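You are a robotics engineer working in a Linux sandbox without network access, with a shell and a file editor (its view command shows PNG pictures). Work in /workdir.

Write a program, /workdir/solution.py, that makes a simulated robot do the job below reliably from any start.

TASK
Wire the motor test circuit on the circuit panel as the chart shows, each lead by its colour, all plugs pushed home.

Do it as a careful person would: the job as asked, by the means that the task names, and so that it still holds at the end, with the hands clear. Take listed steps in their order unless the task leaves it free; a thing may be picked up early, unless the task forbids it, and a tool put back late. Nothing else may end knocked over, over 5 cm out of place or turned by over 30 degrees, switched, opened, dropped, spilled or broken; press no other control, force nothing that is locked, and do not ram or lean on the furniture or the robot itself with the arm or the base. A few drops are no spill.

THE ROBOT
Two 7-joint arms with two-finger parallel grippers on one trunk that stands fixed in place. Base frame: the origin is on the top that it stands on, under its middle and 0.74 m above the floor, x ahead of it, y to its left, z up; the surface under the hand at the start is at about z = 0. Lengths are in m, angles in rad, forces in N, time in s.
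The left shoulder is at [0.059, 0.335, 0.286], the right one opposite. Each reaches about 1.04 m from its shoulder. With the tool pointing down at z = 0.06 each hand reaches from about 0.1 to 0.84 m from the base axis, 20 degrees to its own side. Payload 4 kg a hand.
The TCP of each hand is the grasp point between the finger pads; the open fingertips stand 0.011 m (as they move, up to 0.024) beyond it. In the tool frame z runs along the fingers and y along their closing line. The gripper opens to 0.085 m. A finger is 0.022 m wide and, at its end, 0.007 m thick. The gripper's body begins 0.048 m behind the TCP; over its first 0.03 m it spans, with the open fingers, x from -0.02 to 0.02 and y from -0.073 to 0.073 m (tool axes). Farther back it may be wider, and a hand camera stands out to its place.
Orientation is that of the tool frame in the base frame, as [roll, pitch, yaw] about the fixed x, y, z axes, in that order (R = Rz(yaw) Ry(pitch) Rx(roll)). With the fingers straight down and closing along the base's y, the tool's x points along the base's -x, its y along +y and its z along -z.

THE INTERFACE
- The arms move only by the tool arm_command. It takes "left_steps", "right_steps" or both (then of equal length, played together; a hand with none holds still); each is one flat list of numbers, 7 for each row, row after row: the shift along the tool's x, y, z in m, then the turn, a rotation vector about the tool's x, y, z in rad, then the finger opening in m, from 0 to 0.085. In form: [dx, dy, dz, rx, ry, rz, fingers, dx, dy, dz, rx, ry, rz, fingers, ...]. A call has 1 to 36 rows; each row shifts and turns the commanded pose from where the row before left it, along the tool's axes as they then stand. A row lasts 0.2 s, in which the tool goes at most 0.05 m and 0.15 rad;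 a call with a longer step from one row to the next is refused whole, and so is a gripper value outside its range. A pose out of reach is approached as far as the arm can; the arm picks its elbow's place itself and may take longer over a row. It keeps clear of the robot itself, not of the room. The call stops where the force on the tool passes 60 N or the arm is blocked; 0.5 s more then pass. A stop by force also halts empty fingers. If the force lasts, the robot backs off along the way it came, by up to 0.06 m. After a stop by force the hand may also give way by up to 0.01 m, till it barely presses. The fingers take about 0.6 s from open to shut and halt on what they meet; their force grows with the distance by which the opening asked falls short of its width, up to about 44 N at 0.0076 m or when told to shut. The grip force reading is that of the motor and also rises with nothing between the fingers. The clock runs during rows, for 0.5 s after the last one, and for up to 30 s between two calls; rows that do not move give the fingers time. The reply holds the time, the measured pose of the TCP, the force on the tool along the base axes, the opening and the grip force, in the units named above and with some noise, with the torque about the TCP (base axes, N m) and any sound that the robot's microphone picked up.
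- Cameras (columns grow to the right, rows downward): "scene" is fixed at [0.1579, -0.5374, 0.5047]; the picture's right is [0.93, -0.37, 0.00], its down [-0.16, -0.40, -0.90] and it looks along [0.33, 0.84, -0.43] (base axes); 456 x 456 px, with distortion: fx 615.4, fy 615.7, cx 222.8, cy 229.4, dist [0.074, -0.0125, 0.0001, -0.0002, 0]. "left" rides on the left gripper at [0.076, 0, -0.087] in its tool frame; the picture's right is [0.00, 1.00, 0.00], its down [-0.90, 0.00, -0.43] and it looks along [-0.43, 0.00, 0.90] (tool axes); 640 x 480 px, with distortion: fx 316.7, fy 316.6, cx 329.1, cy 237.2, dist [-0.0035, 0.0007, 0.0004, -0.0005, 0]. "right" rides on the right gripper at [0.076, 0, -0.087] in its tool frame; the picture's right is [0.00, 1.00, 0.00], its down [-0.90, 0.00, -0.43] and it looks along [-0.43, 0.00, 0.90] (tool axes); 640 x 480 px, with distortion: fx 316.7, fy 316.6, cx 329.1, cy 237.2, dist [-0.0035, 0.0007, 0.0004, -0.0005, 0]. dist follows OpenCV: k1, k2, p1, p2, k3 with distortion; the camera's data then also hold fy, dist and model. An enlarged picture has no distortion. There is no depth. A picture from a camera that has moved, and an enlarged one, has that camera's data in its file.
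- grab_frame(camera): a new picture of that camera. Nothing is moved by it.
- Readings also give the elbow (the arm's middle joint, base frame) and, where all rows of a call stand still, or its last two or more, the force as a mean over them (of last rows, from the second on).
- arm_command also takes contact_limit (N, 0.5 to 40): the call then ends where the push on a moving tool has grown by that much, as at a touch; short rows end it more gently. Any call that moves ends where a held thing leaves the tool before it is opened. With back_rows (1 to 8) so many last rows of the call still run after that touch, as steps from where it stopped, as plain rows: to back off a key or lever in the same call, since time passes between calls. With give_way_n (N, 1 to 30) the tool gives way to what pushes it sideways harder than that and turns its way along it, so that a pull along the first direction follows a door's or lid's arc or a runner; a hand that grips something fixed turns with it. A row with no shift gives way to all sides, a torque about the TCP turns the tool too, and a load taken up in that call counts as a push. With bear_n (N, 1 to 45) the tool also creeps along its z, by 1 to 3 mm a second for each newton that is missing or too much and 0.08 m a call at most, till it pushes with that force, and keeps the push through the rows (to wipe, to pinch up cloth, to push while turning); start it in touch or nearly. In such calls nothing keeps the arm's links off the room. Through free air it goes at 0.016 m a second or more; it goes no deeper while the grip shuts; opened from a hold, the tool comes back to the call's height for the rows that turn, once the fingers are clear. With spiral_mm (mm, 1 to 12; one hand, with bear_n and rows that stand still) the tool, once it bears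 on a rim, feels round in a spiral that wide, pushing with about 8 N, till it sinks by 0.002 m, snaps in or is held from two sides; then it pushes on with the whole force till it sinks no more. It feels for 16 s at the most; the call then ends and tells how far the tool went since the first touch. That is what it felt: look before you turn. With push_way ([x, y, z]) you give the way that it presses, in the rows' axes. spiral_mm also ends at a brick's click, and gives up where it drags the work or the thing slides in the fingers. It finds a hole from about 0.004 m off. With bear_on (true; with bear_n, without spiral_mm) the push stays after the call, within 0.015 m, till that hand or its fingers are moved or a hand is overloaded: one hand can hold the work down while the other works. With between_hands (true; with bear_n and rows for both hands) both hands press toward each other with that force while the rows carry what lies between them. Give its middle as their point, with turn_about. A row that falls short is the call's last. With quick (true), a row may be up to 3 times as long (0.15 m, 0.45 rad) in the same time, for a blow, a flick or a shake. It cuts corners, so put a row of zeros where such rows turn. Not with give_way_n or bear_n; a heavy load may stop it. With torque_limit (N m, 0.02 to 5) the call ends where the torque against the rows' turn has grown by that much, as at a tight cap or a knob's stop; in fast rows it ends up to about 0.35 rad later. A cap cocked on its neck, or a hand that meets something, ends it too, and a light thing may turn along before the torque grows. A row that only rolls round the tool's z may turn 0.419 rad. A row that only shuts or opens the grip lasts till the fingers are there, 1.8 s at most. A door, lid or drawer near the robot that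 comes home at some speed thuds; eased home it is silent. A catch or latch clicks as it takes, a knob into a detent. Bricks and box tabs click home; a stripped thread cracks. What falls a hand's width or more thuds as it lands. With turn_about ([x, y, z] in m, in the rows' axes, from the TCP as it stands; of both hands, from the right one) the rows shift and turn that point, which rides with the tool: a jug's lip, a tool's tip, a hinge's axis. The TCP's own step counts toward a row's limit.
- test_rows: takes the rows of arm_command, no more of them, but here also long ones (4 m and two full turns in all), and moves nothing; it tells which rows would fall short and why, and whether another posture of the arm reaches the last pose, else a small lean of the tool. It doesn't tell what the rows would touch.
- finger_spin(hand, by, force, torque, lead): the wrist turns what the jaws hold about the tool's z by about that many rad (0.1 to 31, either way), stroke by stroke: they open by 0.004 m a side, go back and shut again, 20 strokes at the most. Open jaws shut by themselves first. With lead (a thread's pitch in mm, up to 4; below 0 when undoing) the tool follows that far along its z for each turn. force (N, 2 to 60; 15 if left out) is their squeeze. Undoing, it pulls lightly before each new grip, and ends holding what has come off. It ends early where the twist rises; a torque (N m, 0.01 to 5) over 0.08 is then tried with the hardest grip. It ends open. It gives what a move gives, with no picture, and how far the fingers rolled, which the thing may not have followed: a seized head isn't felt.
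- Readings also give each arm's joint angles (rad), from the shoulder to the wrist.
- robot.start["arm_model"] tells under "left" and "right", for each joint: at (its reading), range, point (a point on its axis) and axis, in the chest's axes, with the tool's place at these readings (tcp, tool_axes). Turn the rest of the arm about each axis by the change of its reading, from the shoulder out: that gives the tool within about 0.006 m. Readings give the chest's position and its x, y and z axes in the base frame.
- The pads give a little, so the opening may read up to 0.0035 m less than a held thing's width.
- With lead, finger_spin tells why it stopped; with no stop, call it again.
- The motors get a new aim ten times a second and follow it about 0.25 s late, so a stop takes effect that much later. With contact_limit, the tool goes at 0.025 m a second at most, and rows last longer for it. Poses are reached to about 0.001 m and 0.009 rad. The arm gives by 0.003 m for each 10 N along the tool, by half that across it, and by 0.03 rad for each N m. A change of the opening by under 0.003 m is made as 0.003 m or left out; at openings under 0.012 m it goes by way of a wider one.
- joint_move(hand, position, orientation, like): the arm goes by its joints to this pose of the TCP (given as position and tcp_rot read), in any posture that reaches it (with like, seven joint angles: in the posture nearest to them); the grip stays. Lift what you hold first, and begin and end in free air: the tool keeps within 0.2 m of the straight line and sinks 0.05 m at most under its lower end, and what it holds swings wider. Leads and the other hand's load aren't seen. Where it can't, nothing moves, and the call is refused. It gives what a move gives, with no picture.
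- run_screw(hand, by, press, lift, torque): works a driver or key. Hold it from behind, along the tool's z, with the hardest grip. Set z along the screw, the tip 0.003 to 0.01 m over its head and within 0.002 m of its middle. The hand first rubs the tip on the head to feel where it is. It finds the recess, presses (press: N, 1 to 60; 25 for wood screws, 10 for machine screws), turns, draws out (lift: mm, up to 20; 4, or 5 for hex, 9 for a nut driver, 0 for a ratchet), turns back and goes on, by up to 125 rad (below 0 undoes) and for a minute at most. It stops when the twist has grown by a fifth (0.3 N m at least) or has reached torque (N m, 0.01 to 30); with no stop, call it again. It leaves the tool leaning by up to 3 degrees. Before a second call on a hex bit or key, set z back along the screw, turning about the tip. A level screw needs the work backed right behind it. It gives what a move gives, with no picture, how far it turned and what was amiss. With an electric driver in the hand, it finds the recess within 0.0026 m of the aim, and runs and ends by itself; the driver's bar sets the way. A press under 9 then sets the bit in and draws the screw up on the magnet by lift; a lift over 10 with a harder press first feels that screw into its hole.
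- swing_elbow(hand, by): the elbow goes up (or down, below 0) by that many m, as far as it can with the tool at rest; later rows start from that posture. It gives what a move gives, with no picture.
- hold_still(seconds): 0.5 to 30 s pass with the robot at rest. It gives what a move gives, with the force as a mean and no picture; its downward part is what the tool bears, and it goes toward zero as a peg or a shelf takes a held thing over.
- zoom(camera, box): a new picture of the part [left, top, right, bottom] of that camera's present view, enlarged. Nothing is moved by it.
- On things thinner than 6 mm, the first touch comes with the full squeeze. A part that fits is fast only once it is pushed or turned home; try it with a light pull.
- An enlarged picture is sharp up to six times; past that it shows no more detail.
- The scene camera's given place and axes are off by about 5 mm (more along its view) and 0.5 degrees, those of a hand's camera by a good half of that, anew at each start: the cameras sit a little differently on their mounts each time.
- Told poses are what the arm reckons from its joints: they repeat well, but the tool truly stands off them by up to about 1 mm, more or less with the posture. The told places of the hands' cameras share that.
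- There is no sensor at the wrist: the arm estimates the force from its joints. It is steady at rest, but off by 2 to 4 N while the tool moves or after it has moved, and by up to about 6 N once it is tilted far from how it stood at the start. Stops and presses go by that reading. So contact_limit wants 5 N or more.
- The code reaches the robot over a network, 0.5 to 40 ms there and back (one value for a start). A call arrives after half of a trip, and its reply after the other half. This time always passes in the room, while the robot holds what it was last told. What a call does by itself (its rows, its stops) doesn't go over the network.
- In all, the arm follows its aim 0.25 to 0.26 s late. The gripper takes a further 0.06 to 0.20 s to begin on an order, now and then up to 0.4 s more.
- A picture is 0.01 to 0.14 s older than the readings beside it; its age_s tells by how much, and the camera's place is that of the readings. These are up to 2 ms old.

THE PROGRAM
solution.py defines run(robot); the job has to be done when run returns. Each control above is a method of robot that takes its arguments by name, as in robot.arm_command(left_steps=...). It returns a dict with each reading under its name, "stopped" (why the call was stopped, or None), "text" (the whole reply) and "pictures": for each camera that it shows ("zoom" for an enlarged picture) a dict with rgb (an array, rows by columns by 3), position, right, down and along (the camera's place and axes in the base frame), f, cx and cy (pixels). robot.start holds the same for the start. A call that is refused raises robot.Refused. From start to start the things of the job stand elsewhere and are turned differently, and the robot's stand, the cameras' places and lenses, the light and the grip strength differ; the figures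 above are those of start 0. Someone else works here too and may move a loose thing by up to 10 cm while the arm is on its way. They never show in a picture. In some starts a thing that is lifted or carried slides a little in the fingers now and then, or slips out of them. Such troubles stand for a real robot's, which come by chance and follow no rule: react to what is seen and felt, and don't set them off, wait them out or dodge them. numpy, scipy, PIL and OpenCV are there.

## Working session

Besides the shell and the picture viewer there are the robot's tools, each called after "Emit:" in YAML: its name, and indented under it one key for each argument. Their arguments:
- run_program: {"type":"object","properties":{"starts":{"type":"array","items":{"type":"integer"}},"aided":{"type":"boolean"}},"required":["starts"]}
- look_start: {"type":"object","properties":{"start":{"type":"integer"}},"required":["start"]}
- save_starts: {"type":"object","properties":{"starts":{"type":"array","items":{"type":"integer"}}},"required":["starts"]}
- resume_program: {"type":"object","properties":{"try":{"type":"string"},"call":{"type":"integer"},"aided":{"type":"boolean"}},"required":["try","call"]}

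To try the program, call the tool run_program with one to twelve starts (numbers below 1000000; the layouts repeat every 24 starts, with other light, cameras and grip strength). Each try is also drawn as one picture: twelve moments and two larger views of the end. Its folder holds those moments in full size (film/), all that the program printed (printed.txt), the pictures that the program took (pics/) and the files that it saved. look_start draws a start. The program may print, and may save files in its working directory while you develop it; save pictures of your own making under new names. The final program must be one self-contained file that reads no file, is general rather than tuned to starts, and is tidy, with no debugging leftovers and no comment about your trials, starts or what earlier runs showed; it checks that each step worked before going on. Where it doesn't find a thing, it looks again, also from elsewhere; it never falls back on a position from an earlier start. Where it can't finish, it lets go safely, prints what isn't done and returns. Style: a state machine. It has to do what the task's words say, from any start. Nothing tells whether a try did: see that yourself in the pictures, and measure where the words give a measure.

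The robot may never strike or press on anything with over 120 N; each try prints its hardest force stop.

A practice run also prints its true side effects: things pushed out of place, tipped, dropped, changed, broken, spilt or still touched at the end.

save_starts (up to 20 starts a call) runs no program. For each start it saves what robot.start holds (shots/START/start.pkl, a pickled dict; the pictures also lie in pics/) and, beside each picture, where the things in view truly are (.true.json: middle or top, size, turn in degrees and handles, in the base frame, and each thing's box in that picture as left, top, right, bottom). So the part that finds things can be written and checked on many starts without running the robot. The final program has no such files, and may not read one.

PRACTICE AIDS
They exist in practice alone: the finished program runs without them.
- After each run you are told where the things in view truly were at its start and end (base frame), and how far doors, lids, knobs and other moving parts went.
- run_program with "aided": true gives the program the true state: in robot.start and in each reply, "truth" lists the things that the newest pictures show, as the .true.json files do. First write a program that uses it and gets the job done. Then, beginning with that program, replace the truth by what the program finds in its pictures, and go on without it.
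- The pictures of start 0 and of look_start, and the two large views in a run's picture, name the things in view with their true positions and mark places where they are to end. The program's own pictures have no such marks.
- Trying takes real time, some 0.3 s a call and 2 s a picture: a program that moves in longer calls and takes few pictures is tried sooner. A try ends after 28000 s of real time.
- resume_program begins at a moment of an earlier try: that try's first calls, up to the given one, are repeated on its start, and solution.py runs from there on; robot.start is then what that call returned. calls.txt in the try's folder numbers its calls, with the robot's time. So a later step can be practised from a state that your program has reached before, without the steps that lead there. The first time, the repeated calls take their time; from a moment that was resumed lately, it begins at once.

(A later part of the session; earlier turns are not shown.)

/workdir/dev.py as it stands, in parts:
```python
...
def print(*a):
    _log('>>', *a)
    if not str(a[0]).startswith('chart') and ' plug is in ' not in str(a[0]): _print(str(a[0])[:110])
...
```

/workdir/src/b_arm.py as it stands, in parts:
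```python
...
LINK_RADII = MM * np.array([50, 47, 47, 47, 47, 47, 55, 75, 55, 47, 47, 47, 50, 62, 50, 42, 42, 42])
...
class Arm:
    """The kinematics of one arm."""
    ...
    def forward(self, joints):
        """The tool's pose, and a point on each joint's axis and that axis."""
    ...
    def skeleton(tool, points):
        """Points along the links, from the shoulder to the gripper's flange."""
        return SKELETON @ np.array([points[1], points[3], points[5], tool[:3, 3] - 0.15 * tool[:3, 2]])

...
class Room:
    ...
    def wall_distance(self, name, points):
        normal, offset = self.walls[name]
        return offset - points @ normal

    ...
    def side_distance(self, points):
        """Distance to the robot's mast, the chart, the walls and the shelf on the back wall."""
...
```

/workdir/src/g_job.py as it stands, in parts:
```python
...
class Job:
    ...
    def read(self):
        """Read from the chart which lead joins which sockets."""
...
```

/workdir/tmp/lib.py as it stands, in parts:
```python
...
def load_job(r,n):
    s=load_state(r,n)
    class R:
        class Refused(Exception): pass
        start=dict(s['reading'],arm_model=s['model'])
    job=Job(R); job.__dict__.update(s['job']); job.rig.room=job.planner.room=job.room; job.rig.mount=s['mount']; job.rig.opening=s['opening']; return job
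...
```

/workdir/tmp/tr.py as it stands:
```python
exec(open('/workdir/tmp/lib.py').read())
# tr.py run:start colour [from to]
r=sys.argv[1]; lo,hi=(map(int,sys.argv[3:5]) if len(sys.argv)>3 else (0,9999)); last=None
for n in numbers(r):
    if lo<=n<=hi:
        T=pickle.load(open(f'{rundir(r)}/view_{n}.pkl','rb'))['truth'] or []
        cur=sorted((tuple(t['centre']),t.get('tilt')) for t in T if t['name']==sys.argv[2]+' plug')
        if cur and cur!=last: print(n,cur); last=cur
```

View /workdir/tmp/a.png

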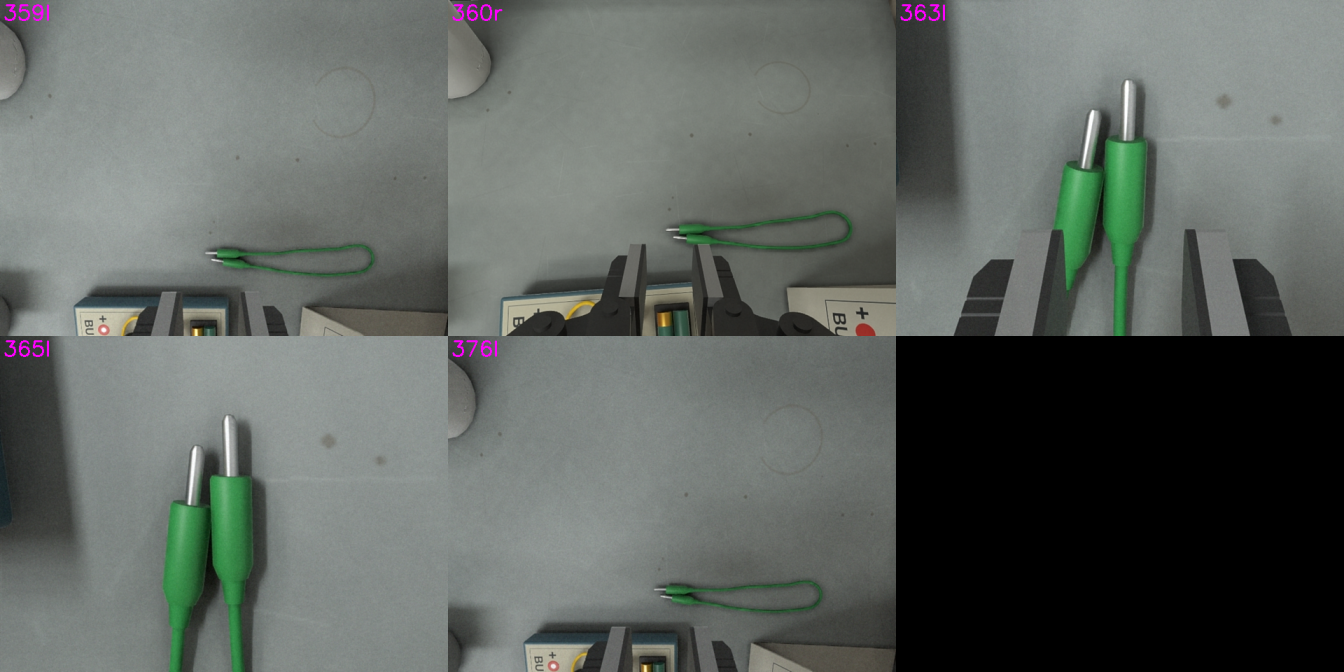

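```bash
cd /workdir; python tmp/tr.py 024:47 green | awk 'NR%1==0' | head -40; grep -A3 "^WATCH #354\|^WATCH #372" runs/024_start47/log.txt | cut -c1-200; cat src/d_plugs.py
```

```text
3 [((0.359, 0.088, 0.006), 90), ((0.361, 0.122, 0.006), 90)]
79 [((0.359, 0.088, 0.006), 90), ((0.361, 0.12, 0.006), 90)]
110 [((0.36, 0.089, 0.006), 90), ((0.361, 0.12, 0.006), 90)]
118 [((0.349, 0.099, 0.005), 90), ((0.358, 0.087, 0.006), 90)]
121 [((0.35, 0.1, 0.006), 90), ((0.358, 0.088, 0.006), 90)]
393 [((0.352, 0.102, 0.006), 90), ((0.36, 0.09, 0.006), 90)]
406 [((0.352, 0.102, 0.006), 90), ((0.36, 0.09, 0.005), 90)]
419 [((0.352, 0.103, 0.006), 90), ((0.36, 0.09, 0.006), 90)]
434 [((0.352, 0.103, 0.006), 90), ((0.359, 0.09, 0.006), 90)]
489 [((0.352, 0.103, 0.006), 90), ((0.36, 0.09, 0.006), 90)]
521 [((0.352, 0.103, 0.006), 90), ((0.36, 0.091, 0.006), 90)]
WATCH #354 t=721
   panel? [260.1 -98.8] -88.3
   green BATTERY - [0.342 0.1   0.006] az -178 el 0 m 0.42 ('left', 1, 10, 0, 0, 0.007) True {'g': 1}
APPROACH #360 t=734
--
WATCH #372 t=755
   panel? [260.1 -98.8] -88.3
   green BATTERY - [0.342 0.1   0.006] az -178 el 0 m 0.42 ('left', -1, 0, 0, 0, 0.007) True {'g': 1}
APPROACH #377 t=763
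# ---------------------------------------------------------------- finding plugs

@dataclass
class Plug:
    """The middle of a sleeve's front face, the way its pin points, and how well it matched."""
    front: np.ndarray
    axis: np.ndarray
    match: float = 1.0

    def at(self, behind):
        return self.front - np.multiply.outer(behind, self.axis)

    @property
    def middle(self):
        return self.at(0.011)

    @property
    def ends(self):
        return self.at(np.array([-PIN, PLUG_BODY]))

    def moved(self, pose):
        return Plug(place(pose, self.front), pose[:3, :3] @ self.axis, self.match)


# A plug's outline as (distance behind the front face, radius), and its front rim as cosines.
PROFILE = MM * np.array([(2, 5.5), (5, 5.5), (8, 5.5), (12, 5.5), (16, 5.5), (20, 5.5), (24, 5.0),
                         (26, 4.6), (29.5, 3.1), (32, 2.9), (35, 2.6), (39, 1.7)])
RIM = np.array([-0.75, -0.65, -0.55, 0.55, 0.65, 0.75])
ON_SLEEVE = np.r_[np.tile(PROFILE[:, 0] < 0.025, 2), np.ones(len(RIM))]
PLUG_MATCH = 0.36


def outline(eye, fronts, axes, reach):
    """For many plugs, points by reach inside and outside their outline, and which of them count."""
    sight = unit(fronts - 0.011 * axes - eye)
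    along = (axes * sight).sum(-1, keepdims=True)
    side, onward = unit(np.cross(axes, sight) + 1e-9), unit(axes - along * sight + 1e-9)
    bulge = np.cross(axes, side) * np.where(along < 0, -1, 1)
    fronts, axes, side, onward, bulge = (each[:, None] for each in (fronts, axes, side, onward, bulge))
    behind, radius = np.tile(PROFILE, (2, 1)).T
    outward = side * np.repeat([1, -1], len(PROFILE))[:, None]
    flank = fronts - behind[:, None] * axes + radius[:, None] * outward
    rim = fronts + SLEEVE / 2 * (RIM[:, None] * side + np.sqrt(1 - RIM ** 2)[:, None] * bulge)
    flank_step = outward * np.minimum(reach, radius)[:, None]
    edge = np.concatenate([flank, rim], 1)
    step = np.concatenate([flank_step, np.broadcast_to(reach * onward, rim.shape)], 1)
    covered = np.sqrt((SLEEVE / 2) ** 2 - radius ** 2 + 1e-12) * np.abs(along)
    clear = (behind < 0.027) | ((behind - 0.023) * np.sqrt(1 - along ** 2) > covered)
    return edge - step, edge + step, np.concatenate([clear, np.ones(rim.shape[:2], bool)], 1)


class Matcher:
    """Tells how well plugs near a given one match each view, at a sharpness in metres.

    The first view is trusted; the others may be out of line with it by a slack. Where another
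    lead crosses a plug, that tells neither for nor against it.
    """

    def __init__(self, views, colour, near, sharpness, whole=False):
        self.parts = []
        for view in views:
            size = view.pixel_size(near.middle).item()
            reach = max(sharpness, 1.3 * size)
            inner, _, clear = outline(view.eye, near.front[None], near.axis[None], reach)
            if whole:
                weights = np.full(clear.shape[1], view.shows(near.at(np.array([-0.005, 0.03]))).all())
            else:
                weights = (clear & view.shows(inner))[0]
            if (weights * ON_SLEEVE).sum() > 5:
                skew = np.cross(view.eye - near.middle, views[0].eye - near.middle)
                tint = view.tint(colour, 0.55 * reach / size, close=size < 0.3 * MM)
                self.parts.append((view, tint, view.foreign(colour), reach, weights / weights.sum(),
                                   skew / (np.linalg.norm(skew) + 1e-6)))

    def __call__(self, fronts, axes, slack=0.0):
        scores = []
        for view, tint, foreign, reach, weights, skew in self.parts:
            inner, outer, _ = outline(view.eye, fronts + slack * skew, axes, reach)
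            inner, outer, covered = view.sample(tint, inner), view.sample(tint, outer), view.sample(foreign, inner)
            score = inner - outer - 0.7 * ON_SLEEVE * (1 - inner)
            scores.append((score + np.minimum(1.3 * covered, 1) * (0.1 - score)) @ weights)
        return np.array(scores)


def fit_plug(views, colour, plug, stages, bias=None, flat=False):
    """The plug near the given one that matches best; its match is that of the worst view.

    Each stage is a sharpness with a spread of place and of direction. A flat plug keeps its height.
    """
    slack = 0.0
    for sharpness, shift, turn in stages:
        matcher = Matcher(views, colour, plug, sharpness)
        if not matcher.parts:
            return Plug(plug.front, plug.axis, 0.0)
        ways = frame(plug.middle, plug.axis, UP)[:3, :3].T * [[not flat], [1], [1]]

        def unpack(x):
            axes = unit(plug.axis + x[:, 3:5] @ ways[:2])
            return plug.middle + x[:, :3] @ ways + 0.011 * axes, axes, x[:, 5:]

        def score(x):
            fronts, axes, slacks = unpack(x)
            total = matcher(fronts, axes, slacks).mean(0) - 0.02 * (slacks[:, 0] / 0.0025) ** 4
            return total + (bias(fronts, axes) if bias else 0)

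        best = climb(score, [0] * 5 + [slack], [shift] * 3 + [turn] * 2 + [0.7 * MM])
        fronts, axes, slacks = unpack(best[None])
        plug, slack = Plug(fronts[0], axes[0], matcher(fronts, axes, slacks).min()), best[5]
    return plug


def refit_plug(views, colour, expected, jaw_line, lenient):
    """A held plug that should be as expected but may have slid, or None if the views don't show it.

    A poor match, or, if lenient, one view alone, can only confirm that the plug has stayed.
    """
    def is_sure(plug):
        return plug.match > 0.55 and len(Matcher(views, colour, plug, MM).parts) == len(views)

    def has_stayed(plug, within=0.003):
        return np.linalg.norm(plug.ends - expected.ends, axis=1).max() < within

    def bias(fronts, axes):
        slid = np.linalg.norm(fronts - expected.front, axis=1) / 0.002
        turned = np.linalg.norm(axes - expected.axis, axis=1) / 0.08
        return -0.02 * (np.log1p(slid ** 2) + np.log1p(turned ** 2)) - 10 * (axes @ jaw_line) ** 2

    first = fit_plug(views, colour, expected, STAGES, bias)
    if first.match > 0.45 and has_stayed(first):
        return first
    grip = expected.at(0.012)
    starts = (Plug(grip + 0.012 * axis, axis)
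              for axis in (rotate(expected.axis, jaw_line, turn) for turn in (0, -20, 20, -40, 40)))
    fits = [fit_plug(views, colour, start, ((0.003, 0.005, 0.2), *STAGES), bias) for start in starts]
    if sure := list(filter(is_sure, [first, *fits])):
        return max(sure, key=lambda plug: plug.match)
    if first.match > 0.25 and has_stayed(first):
        return first
    if first.match > 0.12 and has_stayed(first, 0.006) and fit_plug(views[:1], colour, first, STAGES[1:]).match > 0.65:
        return first
    for view in views if lenient else ():
        plug = fit_plug([view], colour, expected, STAGES[1:], bias)
        if plug.match > 0.45 and has_stayed(plug):
            return plug
    return None


def standing_height(view, colour, socket):
    """How far a plug that stands upright in a socket is from home; None if the view shows none."""
    aside = unit(np.cross(view.eye - socket, UP))
    heights, shifts = grid(np.arange(-0.002, PIN, MM / 2), np.arange(-2, 2.1, 0.5) * MM).reshape(-1, 3).T[:2]
    matcher = Matcher([view], colour, Plug(socket + MM * UP, -UP), MM)
    if not matcher.parts:
        return None
    fronts = socket + np.outer(heights, UP) + np.outer(shifts, aside)
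    scores = matcher(fronts, np.tile(-UP, (len(fronts), 1)))[0] - 10 * np.abs(heights)
    return heights[scores.argmax()] if scores.max() > 0.3 else None


def cord_across(views, socket):
    """The level way and the distance from a socket to a cord that lies across it in all these views, or None."""
    ways, distances = np.repeat(LIES[:24], 8, axis=0), np.tile(np.arange(8) * MM, 24)
    beside = np.multiply.outer(MM * np.r_[-13:-8, 9:14], np.cross(ways, UP))
    points = socket + 0.002 * UP + distances[:, None] * ways + beside
    scores = np.min([[view.sample(view.tint(colour), points).reshape(2, 5, -1).mean(1).min(0) for colour in COLOURS]
                     for view in views], axis=0).max(0)
    return (ways[scores.argmax()], distances[scores.argmax()]) if scores.max() > 0.45 else None


def lifts(room, fronts, axes):
    """How far the front and the back of a sleeve, and the tip of the pin, are off the ground."""
    lift = room.ground_distance(np.stack([fronts, fronts - 0.022 * axes, fronts + (PIN - 0.002) * axes]))
    lift[:2] -= SLEEVE / 2 * np.sqrt(1 - np.minimum(axes[:, 2] ** 2, 1))
    lift[2] -= 0.002
    return lift


def resting(room):
    """A bias toward plugs that lie on the table or the panel, and against those sunk into them."""
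    def bias(fronts, axes):
        lift = lifts(room, fronts, axes)
        return (-0.02 * np.tanh(np.abs(lift[:2]) / 0.005)).sum(0) + 20 * np.minimum(lift + MM, 0).sum(0)
    return bias


def settled(plug, view, colour, room):
    """A plug that all but lies flat, set flat; any other, kept out of the ground."""
    lift = lifts(room, plug.front[None], plug.axis[None])[:, 0]
    sight = unit(view.eye - plug.middle)
    for ground in (0, FACE):
        height = ground + SLEEVE / 2 - plug.middle[2]
        if np.abs(lift[:2]).max() < 0.003 and abs(plug.axis[2]) < 0.14 and abs(height) < 0.003:
            axis = across(plug.axis, UP)
            flat = Plug(plug.middle + height * sight / sight[2] + 0.011 * axis, axis)
            flat = fit_plug([view], colour, flat, STAGES[1:], flat=True)
            return Plug(flat.front, flat.axis, plug.match)
    return Plug(plug.front - min(lift.min(), 0) * sight, plug.axis, plug.match)


def blobs(view, colour):
    """The pixels of patches of a colour that are too thick for a cord."""
    points = grid(np.arange(0.02, 0.76, 0.0015), np.arange(-0.6, 0.82, 0.0015)) + SLEEVE / 2 * UP
    size = view.pixel_size(view.at_height(view.middle, 0)).item()
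    flat = view.sample(view.tint(colour, min(0.6 * MM / size, 3)), points)
    flat = cv2.GaussianBlur(cv2.erode(flat, cv2.getStructuringElement(cv2.MORPH_ELLIPSE, (5, 5))), (0, 0), 1.5)
    peaks = (flat > 0.25) & (flat >= cv2.dilate(flat, np.ones((7, 7))))
    pixels = view.project(points[peaks][np.argsort(-flat[peaks])])
    return pixels[view.shows(view.at_height(pixels, FACE + 0.006))][:24]


def in_stereo(views, plug):
    sights = [view.eye - plug.middle for view in views if view.shows(plug.at(np.array([0, 0.022]))).all()]
    return any(angle_between(a, b) > 12 for a, b in itertools.combinations(sights, 2))


LIES = np.array([heading(a, down) for down in (0, -25, 25, 55) for a in range(0, 360, 15)])
HEIGHTS = SLEEVE / 2 + np.arange(0, 0.076, 0.005)
STAGES = ((0.002, 0.003, 0.15), (0.0007, 0.001, 0.05))


def plug_at(pixel, view, views, colour, room):
    """The plug that explains a blob: one that the views agree on, else one flat on the table."""
    bias = resting(room)
    for used, heights, lies, flat in ((views, HEIGHTS, LIES, False), ([view], HEIGHTS[:1], LIES[:24], True)):
        best = 0.0, None
        axes = np.repeat(lies, 9, axis=0)
        offsets = np.resize([(along, aside) for along in (5, 11, 17) for aside in (-4, 0, 4)], (len(axes), 2))
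        offsets = MM * (offsets[:, :1] * axes + offsets[:, 1:] * unit(np.cross(axes, UP)))
        for middle in view.at_height(pixel, heights[:, None]):
            near = Plug(middle + 0.011 * heading(0), heading(0))
            others = [each for each in used if each is not view and each.shows(middle[None])[0]]
            if room.ground_distance(middle[None])[0] < 0.002 or not view.shows(middle[None])[0]:
                continue
            if not flat and all(each.sample(each.tint(colour), middle[None, None]) < 0.4 for each in others):
                continue
            matcher = Matcher(used, colour, near, 0.0025, whole=True)
            if matcher.parts:
                scores = matcher(middle + offsets, axes).mean(0) + bias(middle + offsets, axes)
                if scores.max() > best[0]:
                    best = scores.max(), Plug(middle + offsets[scores.argmax()], axes[scores.argmax()])
        if best[1]:
            plug = fit_plug(used, colour, best[1], STAGES, bias, flat)
            on_chart = plug.middle[2] > 0.015 and room.chart_distance(plug.middle[None])[0] < 0.012
            if plug.match > PLUG_MATCH and (flat or in_stereo(views, plug)) and not on_chart:
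                plug.match -= 0.2 * flat
                return settled(plug, view, colour, room)
    return None


def find_plugs(views, colour, room, known=(), near=None):
    """The loose plugs of a colour, the best match first; known ones are left out.

    With near, a plug, only those are looked for that the first view shows close to it.
    """
    found = []
    for view in views[:1] if near else views:
        for pixel in blobs(view, colour):
            if near and np.linalg.norm(view.at_height(pixel, near.middle[2]) - near.middle) > 0.025:
                continue
            if all(segment_distance(pixel, *view.project(plug.at(np.array([0, 0.03]))))
                   > 0.005 / view.pixel_size(plug.middle) for plug in [*known, *found]):
                found += filter(None, [plug_at(pixel, view, views, colour, room)])
    found.sort(key=lambda plug: -plug.match)
    return [plug for index, plug in enumerate(found)
            if all(np.linalg.norm(plug.middle - other.middle) > 0.009 for other in [*known, *found[:index]])]


def find_again(views, colour, room, known, seen):
    """A plug that was seen before, measured anew with the first view, a close one; or None."""
    plug = max((fit_plug(views, colour, seen, stages, resting(room))
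                for stages in (STAGES, ((0.003, 0.005, 0.3), *STAGES), ((0.003, 0.005, 0.8), *STAGES))),
               key=lambda each: each.match)
    if plug.match > 0.3 and np.linalg.norm(plug.middle - seen.middle) < 0.012:
        return settled(plug, views[0], colour, room)
    return min(find_plugs(views, colour, room, known, seen), default=None,
               key=lambda each: np.linalg.norm(each.ends - seen.ends))
```

```bash
cd /workdir; cat src/b_arm.py; cat tmp/mv.py; python tmp/mv.py 024:47 36 56
```

```text
# ---------------------------------------------------------------- the robot's body and the room

CAMERA = frame((0.0756, 0, -0.0865), (-0.4304, 0, 0.9026), np.array([0.0, 1.0, 0.0]))
FINGER_BOXES = 4


def gripper_boxes(opening):
    """The gripper in tool axes; the first boxes are the fingers."""
    half, spread = opening / 2 / MM, 0.13 * (opening / MM - 11)
    boxes = [((-x, min(side * (half + inner), side * (half + outer)), back),
              (x, max(side * (half + inner), side * (half + outer)), front))
             for x, inner, outer, back, front in
             ((11, 0, 7, -13.5, 24), (8, 7, 14, -13.5, 18), (14, 0, 30, -35, -13.5))
             for side in (-1, 1)]
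    boxes += [((-17, -53 - spread, -50), (17, 53 + spread, -35)),
              ((-17, -63 - spread, -75), (17, 63 + spread, -50)),
              ((-20, -43, -100), (20, 43, -48)), ((-38, -38, -170), (38, 38, -100)),
              ((-53, -17, -118), (-30, 17, -82)), ((61, -14, -114), (97, 14, -82)),
              ((30, -45, -163), (76, 45, -133))]
    return np.array(boxes) * MM


NARROW = 0.021
HAND_BOXES = gripper_boxes(NARROW)
FINGER_POINTS = box_points(HAND_BOXES[:FINGER_BOXES], 0.011)
HAND_POINTS = box_points(HAND_BOXES[FINGER_BOXES:], 0.045)
# How far each of these points has to stay from the table and the panel.
MARGINS = np.r_[np.full(len(FINGER_POINTS), 0.0005), np.where(HAND_POINTS[:, 2] > -0.02, 0.002, 0.008)]
# The arm's thickness at the points of its skeleton; the elbow and the wrist stand out.
LINK_RADII = MM * np.array([50, 47, 47, 47, 47, 47, 55, 75, 55, 47, 47, 47, 50, 62, 50, 42, 42, 42])
SKELETON = np.column_stack([np.interp(np.arange(18), (0, 7, 13, 17), knot) for knot in np.eye(4)])


class Arm:
    """The kinematics of one arm."""

    def __init__(self, model, chest):
        self.at = np.array(model["at"])
        self.low, self.high = np.array(model["range"]).T
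        self.points = place(chest, model["point"])
        self.axes = unit(np.array(model["axis"]) @ chest[:3, :3].T)
        x, _, z = np.array(model["tool_axes"])
        self.tool = chest @ frame(model["tcp"], z, x)
        self.skew = np.cross(self.axes[:, None], -np.eye(3))
        self.skew_twice = self.skew @ self.skew

    def forward(self, joints):
        """The tool's pose, and a point on each joint's axis and that axis."""
        change = (joints - self.at)[:, None, None]
        links = np.tile(np.eye(4), (8, 1, 1))
        links[1:, :3, :3] += np.sin(change) * self.skew + (1 - np.cos(change)) * self.skew_twice
        links[1:, :3, 3] = self.points - (links[1:, :3, :3] @ self.points[..., None])[..., 0]
        for index in range(2, 8):
            links[index] = links[index - 1] @ links[index]
        turns = links[:7, :3, :3]
        points = (turns @ self.points[..., None])[..., 0] + links[:7, :3, 3]
        return links[7] @ self.tool, points, (turns @ self.axes[..., None])[..., 0]

    @staticmethod
    def jacobian(tool, points, axes):
        arms = tool[:3, 3] - points
        sway = axes[:, [1, 2, 0]] * arms[:, [2, 0, 1]] - axes[:, [2, 0, 1]] * arms[:, [1, 2, 0]]
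        return np.hstack([sway, axes]).T

    def follow(self, joints, poses, strict=True):
        """The last joint angles and the skeletons along these poses; None if the arm can't.

        Unless strict, only the last pose has to be reached.
        """
        skeletons = []
        tool, points, axes = self.forward(joints)
        margin = min(0.07, (joints - self.low).min() - 0.01, (self.high - joints).min() - 0.01)
        for pose in poses:
            before = joints
            for _ in range(2 + (pose is poses[-1])):
                error = np.concatenate([pose[:3, 3] - tool[:3, 3],
                                        cv2.Rodrigues(pose[:3, :3] @ tool[:3, :3].T)[0].ravel()])
                jacobian = self.jacobian(tool, points, axes)
                joints = joints + jacobian.T @ np.linalg.solve(jacobian @ jacobian.T + 1e-5 * np.eye(6), error)
                tool, points, axes = self.forward(joints)
            if (strict or pose is poses[-1]) and (
                    np.linalg.norm(pose[:3, 3] - tool[:3, 3]) > MM or joints[3] < 0.3
                    or strict and np.abs(joints - before).max() > 0.6
                    or (joints < self.low + margin).any() or (joints > self.high - margin).any()):
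                return None
            skeletons.append(self.skeleton(tool, points))
        return joints, np.array(skeletons)

    def swing(self, joints):
        """The skeletons while the elbow goes up as far as it can with the tool at rest."""
        rest, skeletons = self.forward(joints)[0], []
        for _ in range(40):
            tool, points, axes = self.forward(joints)
            idle = np.linalg.svd(self.jacobian(tool, points, axes))[2][-1]
            rise = np.cross(axes[:3], points[3] - points[:3])[:, 2] @ idle[:3]
            if abs(rise) < 0.012 or not (followed := self.follow(joints + 0.08 * np.sign(rise) * idle, [rest])):
                break
            joints = followed[0]
            if (joints < self.low + 0.1).any() or (joints > self.high - 0.1).any():
                break
            skeletons.append(followed[1][0])
        return np.array(skeletons)

    def unrolled(self, joints):
        """The joint angles that hold the tool as these do with the upper arm not rolled round, or None."""
        seed = np.r_[joints[0] - joints[2], joints[1] * np.cos(joints[2]), 0, joints[3:]]
        seed = np.clip(seed, self.low + 0.1, self.high - 0.1)
        followed = self.follow(seed, sweep(self.forward(seed)[0], self.forward(joints)[0], 0.02), strict=False)
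        return followed[0] if followed and abs(followed[0][2]) < 0.9 else None

    @staticmethod
    def is_flipped(joints):
        """Whether the wrist is rolled round and bent backward, which leaves it little range."""
        return abs(joints[4]) > 1.6 and joints[5] < 0.1

    @staticmethod
    def skeleton(tool, points):
        """Points along the links, from the shoulder to the gripper's flange."""
        return SKELETON @ np.array([points[1], points[3], points[5], tool[:3, 3] - 0.15 * tool[:3, 2]])

    def within_reach(self, poses):
        wrists = poses[..., :3, 3] - 0.31 * poses[..., :3, 2]
        return np.abs(np.linalg.norm(wrists - self.points[1], axis=-1) - 0.488) < 0.232


@dataclass
class Stance:
    """How an arm stands."""
    hand: str
    joints: np.ndarray
    pose: np.ndarray
    skeleton: np.ndarray

    def screens(self):
        """The arm's links as boxes that hide things from a camera."""
        knots = self.skeleton[[0, 7, 13, 17]]
        return [(frame(a, b - a, UP), np.array([[[-0.045, -0.045, 0], [0.045, 0.045, np.linalg.norm(b - a)]]]))
                for a, b in zip(knots, knots[1:])]


PANEL_BOX = np.array([[[*-PANEL_HALF, -0.1], [*PANEL_HALF, FACE]]])
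# The parts on the panel as middle, half size and height; three boxes stand for the round motor.
PART_BOXES = np.array([[(x - a, y - b, 0), (x + a, y + b, FACE + height)] for x, y, a, b, height in MM * np.array(
    [(-86, 68, 31, 17, 15), (0, 68, 16, 10, 10), (86, 68, 9, 9, 16), (-86, -24, 13, 13, 8.5), (0, -24, 27, 18, 6),
     (86, -24, 17, 9, 11.5), (86, -24, 9, 17, 11.5), (86, -24, 13.5, 13.5, 11.5)])])
CHART_FACE = motion(turn=(CHART_SLOPE, 0, 0))
PANEL_FACE = motion(FACE * UP)


@dataclass
class Room:
    """What is known of the things that the robot has to keep clear of."""
    panel: np.ndarray = None
    chart: np.ndarray = None
    labels: list = None
    walls: dict = field(default_factory=dict)

    def socket(self, name):
        return place(self.panel, SOCKETS[name])

    def screens(self):
        """The panel and the chart as boxes that hide things from a camera."""
        boxes = ((self.panel, np.eye(4), PANEL_BOX - 0.002 * UP),
                 (self.chart, CHART_FACE, np.array([[[-0.21, 0, -0.01], [0.21, CHART_LENGTH, -0.002]]])))
        return [(pose @ face, box) for pose, face, box in boxes if pose is not None]

    def wall_distance(self, name, points):
        normal, offset = self.walls[name]
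        return offset - points @ normal

    def ground_distance(self, points):
        """Distance to the table and the panel."""
        distance = points[..., 2]
        if self.panel is not None and distance.min() < 0.14:
            local = place(inverse(self.panel), points)
            distance = np.minimum(distance, box_distance(local, PANEL_BOX))
            distance = np.minimum(distance, box_distance(local, PART_BOXES) - 0.0015)
        return distance

    def chart_distance(self, points):
        local = place(inverse(self.chart @ CHART_FACE), points)
        above = points[..., 2] - CHART_LENGTH * np.sin(CHART_SLOPE)
        return np.max([local[..., 2], np.abs(local[..., 0]) - CHART_WIDTH / 2, above], axis=0)

    def side_distance(self, points):
        """Distance to the robot's mast, the chart, the walls and the shelf on the back wall."""
        distances = [segment_distance(points, np.zeros(3), np.array([-0.13, 0, 1.0])) - 0.06]
        distances += [self.wall_distance(name, points) for name in self.walls]
        if self.chart is not None:
            distances.append(self.chart_distance(points))
        if len(self.walls) == 2:
            beyond = np.array([self.wall_distance("back", points) - 0.31, 0.63 - points[..., 2],
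                               0.52 - self.wall_distance("left", points)])
            distances.append(np.linalg.norm(np.maximum(beyond, 0), axis=0) + np.minimum(beyond.max(0), 0))
        return np.min(distances, axis=0)


import pickle,numpy as np,sys
exec(open('/workdir/tmp/lib.py').read())
f=open(rundir(sys.argv[1])+'/moves.pkl','rb')
while True:
    try: m=pickle.load(f)
    except EOFError: break
    if int(sys.argv[2])<=m[0]<=int(sys.argv[3]):
        a,b=m[3],m[4][-1]; print(m[0],m[1],'from',a[:3,3],'z',a[:3,2].round(1),'cam %.0f'%azimuth(a[:3,0]),'to',b[:3,3],'z',b[:3,2].round(1),'cam %.0f'%azimuth(b[:3,0]),len(m[4]),m[6] and m[6][:60] or '')
37 left from [0.23 0.16 0.16] z [-0.2 -0.  -1. ] cam -168 to [0.36  0.127 0.189] z [ 0.  -0.3 -1. ] cam 90 38 
38 right from [0.35  0.043 0.226] z [-0.   0.6 -0.8] cam 124 to [0.36  0.072 0.241] z [-0.   0.7 -0.7] cam 90 6 
42 right from [0.359 0.079 0.2  ] z [ 0.   0.8 -0.6] cam 89 to [0.359 0.086 0.189] z [-0.   0.8 -0.7] cam 89 5 
45 left from [0.36  0.127 0.188] z [-0.  -0.3 -1. ] cam 90 to [0.361 0.145 0.256] z [-0.  -0.3 -1. ] cam 90 5 
46 right from [0.359 0.086 0.189] z [-0.   0.8 -0.6] cam 90 to [ 0.209 -0.119  0.15 ] z [-0.2  0.1 -1. ] cam -13 17 
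48 left from [0.36  0.145 0.256] z [-0.  -0.3 -1. ] cam 90 to [ 0.253 -0.006  0.207] z [-0.3 -0.8 -0.5] cam 89 8 stopped in row 9 (left hand): the arm was blocked (upper arm
49 left from [ 0.254 -0.007  0.209] z [-0.3 -0.8 -0.5] cam 89 to [0.306 0.07  0.312] z [-0.2 -0.6 -0.8] cam 87 12 
52 right from [ 0.209 -0.118  0.15 ] z [-0.2  0.1 -1. ] cam -13 to [0.42 0.1  0.16] z [-0.   0.7 -0.7] cam 90 17 
53 right from [0.42  0.099 0.161] z [ 0.   0.7 -0.7] cam 90 to [0.42  0.15  0.034] z [-0.   0.7 -0.7] cam 90 29 
55 right from [0.42  0.149 0.035] z [-0.   0.7 -0.7] cam 90 to [0.421 0.107 0.16 ] z [-0.   0.7 -0.7] cam 90 10 
```

```bash
cd /workdir; cat > tmp/t40.py <<'E'
exec(open('/workdir/tmp/lib.py').read())
job=load_job('024:47',45); rig=job.rig; room=job.room
print(room.walls, room.chart[:3,3])
L=np.array([-0.124, 0.552, -0.557, 2.288, -1.194, 0.833, -0.703]); R=np.array([1.71, 0.529, 1.395, 2.255, -0.714, 1.162, -0.098])
t,p,a=rig.arms['left'].forward(L); sk=Arm.skeleton(t,p)
t2,p2,a2=rig.arms['right'].forward(R); sk2=Arm.skeleton(t2,p2)
print(p); print(a)
print(np.column_stack([sk,room.side_distance(sk),room.wall_distance('left',sk),room.wall_distance('back',sk),LINK_RADII, cdist(sk,sk2).min(1)]))
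E
python tmp/t40.py; grep -n "blocked" runs/*/log.txt | cut -c1-200 | grep -v ">>" | head -30; grep -h -B1 "blocked" runs/*/log.txt | grep joints | cut -c1-200
```

```text
{'left': (array([-0.009,  1.   , -0.   ]), np.float64(0.43996301022493894)), 'back': (array([ 1.   ,  0.009, -0.   ]), np.float64(0.6640000000000001))} [ 0.451 -0.18   0.   ]
[[0.06  0.33  0.158]
 [0.059 0.335 0.286]
 [0.168 0.355 0.465]
 [0.275 0.363 0.646]
 [0.325 0.28  0.461]
 [0.351 0.241 0.366]
 [0.299 0.106 0.282]]
[[ 0.     0.    -1.   ]
 [-0.124  0.992 -0.   ]
 [ 0.52   0.065  0.852]
 [ 0.342  0.898 -0.277]
 [ 0.248 -0.371 -0.895]
 [-0.717  0.551 -0.427]
 [-0.315 -0.803 -0.506]]
[[0.059 0.335 0.286 0.105 0.105 0.602 0.05  0.499]
 [0.09  0.339 0.337 0.101 0.101 0.571 0.047 0.494]
 [0.121 0.343 0.389 0.098 0.098 0.54  0.047 0.495]
 [0.152 0.347 0.44  0.094 0.094 0.509 0.047 0.485]
 [0.183 0.351 0.492 0.09  0.09  0.478 0.047 0.48 ]
 [0.214 0.355 0.543 0.087 0.087 0.447 0.047 0.483]
 [0.244 0.359 0.595 0.083 0.083 0.416 0.055 0.493]
 [0.275 0.363 0.646 0.079 0.079 0.386 0.075 0.511]
 [0.288 0.343 0.599 0.1   0.1   0.373 0.055 0.487]
 [0.301 0.322 0.553 0.12  0.12  0.361 0.047 0.463]
 [0.313 0.302 0.506 0.141 0.141 0.348 0.047 0.441]
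 [0.326 0.282 0.46  0.161 0.161 0.336 0.047 0.421]
 [0.339 0.261 0.413 0.182 0.182 0.323 0.05  0.401]
 [0.351 0.241 0.366 0.202 0.202 0.311 0.062 0.383]
 [0.339 0.209 0.346 0.234 0.234 0.324 0.05  0.349]
 [0.326 0.177 0.326 0.266 0.266 0.336 0.042 0.315]
 [0.314 0.145 0.306 0.27  0.298 0.349 0.042 0.281]
 [0.301 0.113 0.286 0.271 0.33  0.362 0.042 0.247]]
runs/012_start5/log.txt:138:  #355 swing_elbow: stopped (right hand): the arm was blocked (upper arm on some []
runs/012_start5/log.txt:139:  #357 arm_command: stopped in row 2 (right hand): the arm was blocked (upper ar []
runs/012_start5/log.txt:144:  #361 arm_command: stopped in row 2 (right hand): the arm was blocked (upper ar []
runs/012_start5/log.txt:149:  #365 arm_command: stopped in row 2 (right hand): the arm was blocked (upper ar []
runs/012_start5/log.txt:154:  #369 arm_command: stopped in row 2 (right hand): the arm was blocked (upper ar []
runs/012_start5/log.txt:158:  #372 arm_command: stopped in row 3 (right hand): the arm was blocked (upper ar []
runs/012_start5/log.txt:159:  #373 arm_command: stopped in row 3 (right hand): the arm was blocked (upper ar []
runs/012_start5/log.txt:161:  #375 arm_command: stopped in row 2 (right hand): the arm was blocked (upper ar []
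runs/012_start5/log.txt:165:  #378 arm_command: stopped in row 2 (right hand): the arm was blocked (upper ar []
runs/012_start5/log.txt:166:  #379 arm_command: stopped in row 3 (right hand): the arm was blocked (upper ar []
runs/012_start5/log.txt:168:  #381 arm_command: stopped in row 2 (right hand): the arm was blocked (upper ar []
runs/012_start5/log.txt:172:  #384 arm_command: stopped in row 2 (right hand): the arm was blocked (upper ar []
runs/012_start5/log.txt:173:  #385 arm_command: stopped in row 2 (right hand): the arm was blocked (upper ar []
runs/012_start5/log.txt:175:  #387 arm_command: stopped in row 2 (right hand): the arm was blocked (upper ar []
runs/012_start5/log.txt:179:  #390 arm_command: stopped in row 2 (right hand): the arm was blocked (upper ar []
runs/012_start5/log.txt:180:  #391 arm_command: stopped in row 3 (right hand): the arm was blocked (upper ar []
runs/012_start5/log.txt:182:  #393 arm_command: stopped in row 2 (right hand): the arm was blocked (upper ar []
runs/012_start5/log.txt:186:  #396 arm_command: stopped in row 2 (right hand): the arm was blocked (upper ar []
runs/012_start5/log.txt:187:  #397 arm_command: stopped in row 2 (right hand): the arm was blocked (upper ar []
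runs/012_start5/log.txt:189:  #399 arm_command: stopped in row 2 (right hand): the arm was blocked (upper ar []
runs/012_start5/log.txt:193:  #402 arm_command: stopped in row 2 (right hand): the arm was blocked (upper ar []
runs/012_start5/log.txt:194:  #403 arm_command: stopped in row 3 (right hand): the arm was blocked (upper ar []
runs/012_start5/log.txt:196:  #405 arm_command: stopped in row 2 (right hand): the arm was blocked (upper ar []
runs/012_start5/log.txt:200:  #408 arm_command: stopped in row 3 (right hand): the arm was blocked (upper ar []
runs/012_start5/log.txt:201:  #409 arm_command: stopped in row 2 (right hand): the arm was blocked (upper ar []
runs/012_start5/log.txt:203:  #411 arm_command: stopped in row 2 (right hand): the arm was blocked (upper ar []
runs/012_start5/log.txt:207:  #414 arm_command: stopped in row 3 (right hand): the arm was blocked (upper ar []
runs/012_start5/log.txt:208:  #415 arm_command: stopped in row 3 (right hand): the arm was blocked (upper ar []
runs/012_start5/log.txt:210:  #417 arm_command: stopped in row 2 (right hand): the arm was blocked (upper ar []
runs/012_start5/log.txt:214:  #420 arm_command: stopped in row 3 (right hand): the arm was blocked (upper ar []
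  joints [-0.393, -0.431, -0.194, 2.115, -0.08, 1.452, 0.22] [-2.782, -0.586, -1.45, 2.07, -0.374, 1.246, -1.424] [-0.106, 0.267, 0.668] [0.2791, -0.2361, 0.6328]
  joints [-1.491, -0.01, -0.197, 1.963, -0.325, 1.726, -1.707] [0.068, 0.522, -0.654, 2.398, 1.21, -0.459, -0.3] [0.0539, 0.325, 0.7069] [0.266, -0.323, 0.653]
  joints [-0.124, 0.552, -0.557, 2.288, -1.194, 0.833, -0.703] [1.71, 0.529, 1.395, 2.255, -0.714, 1.162, -0.098] [0.2751, 0.3628, 0.646] [0.04, -0.113, 0.6461]
```

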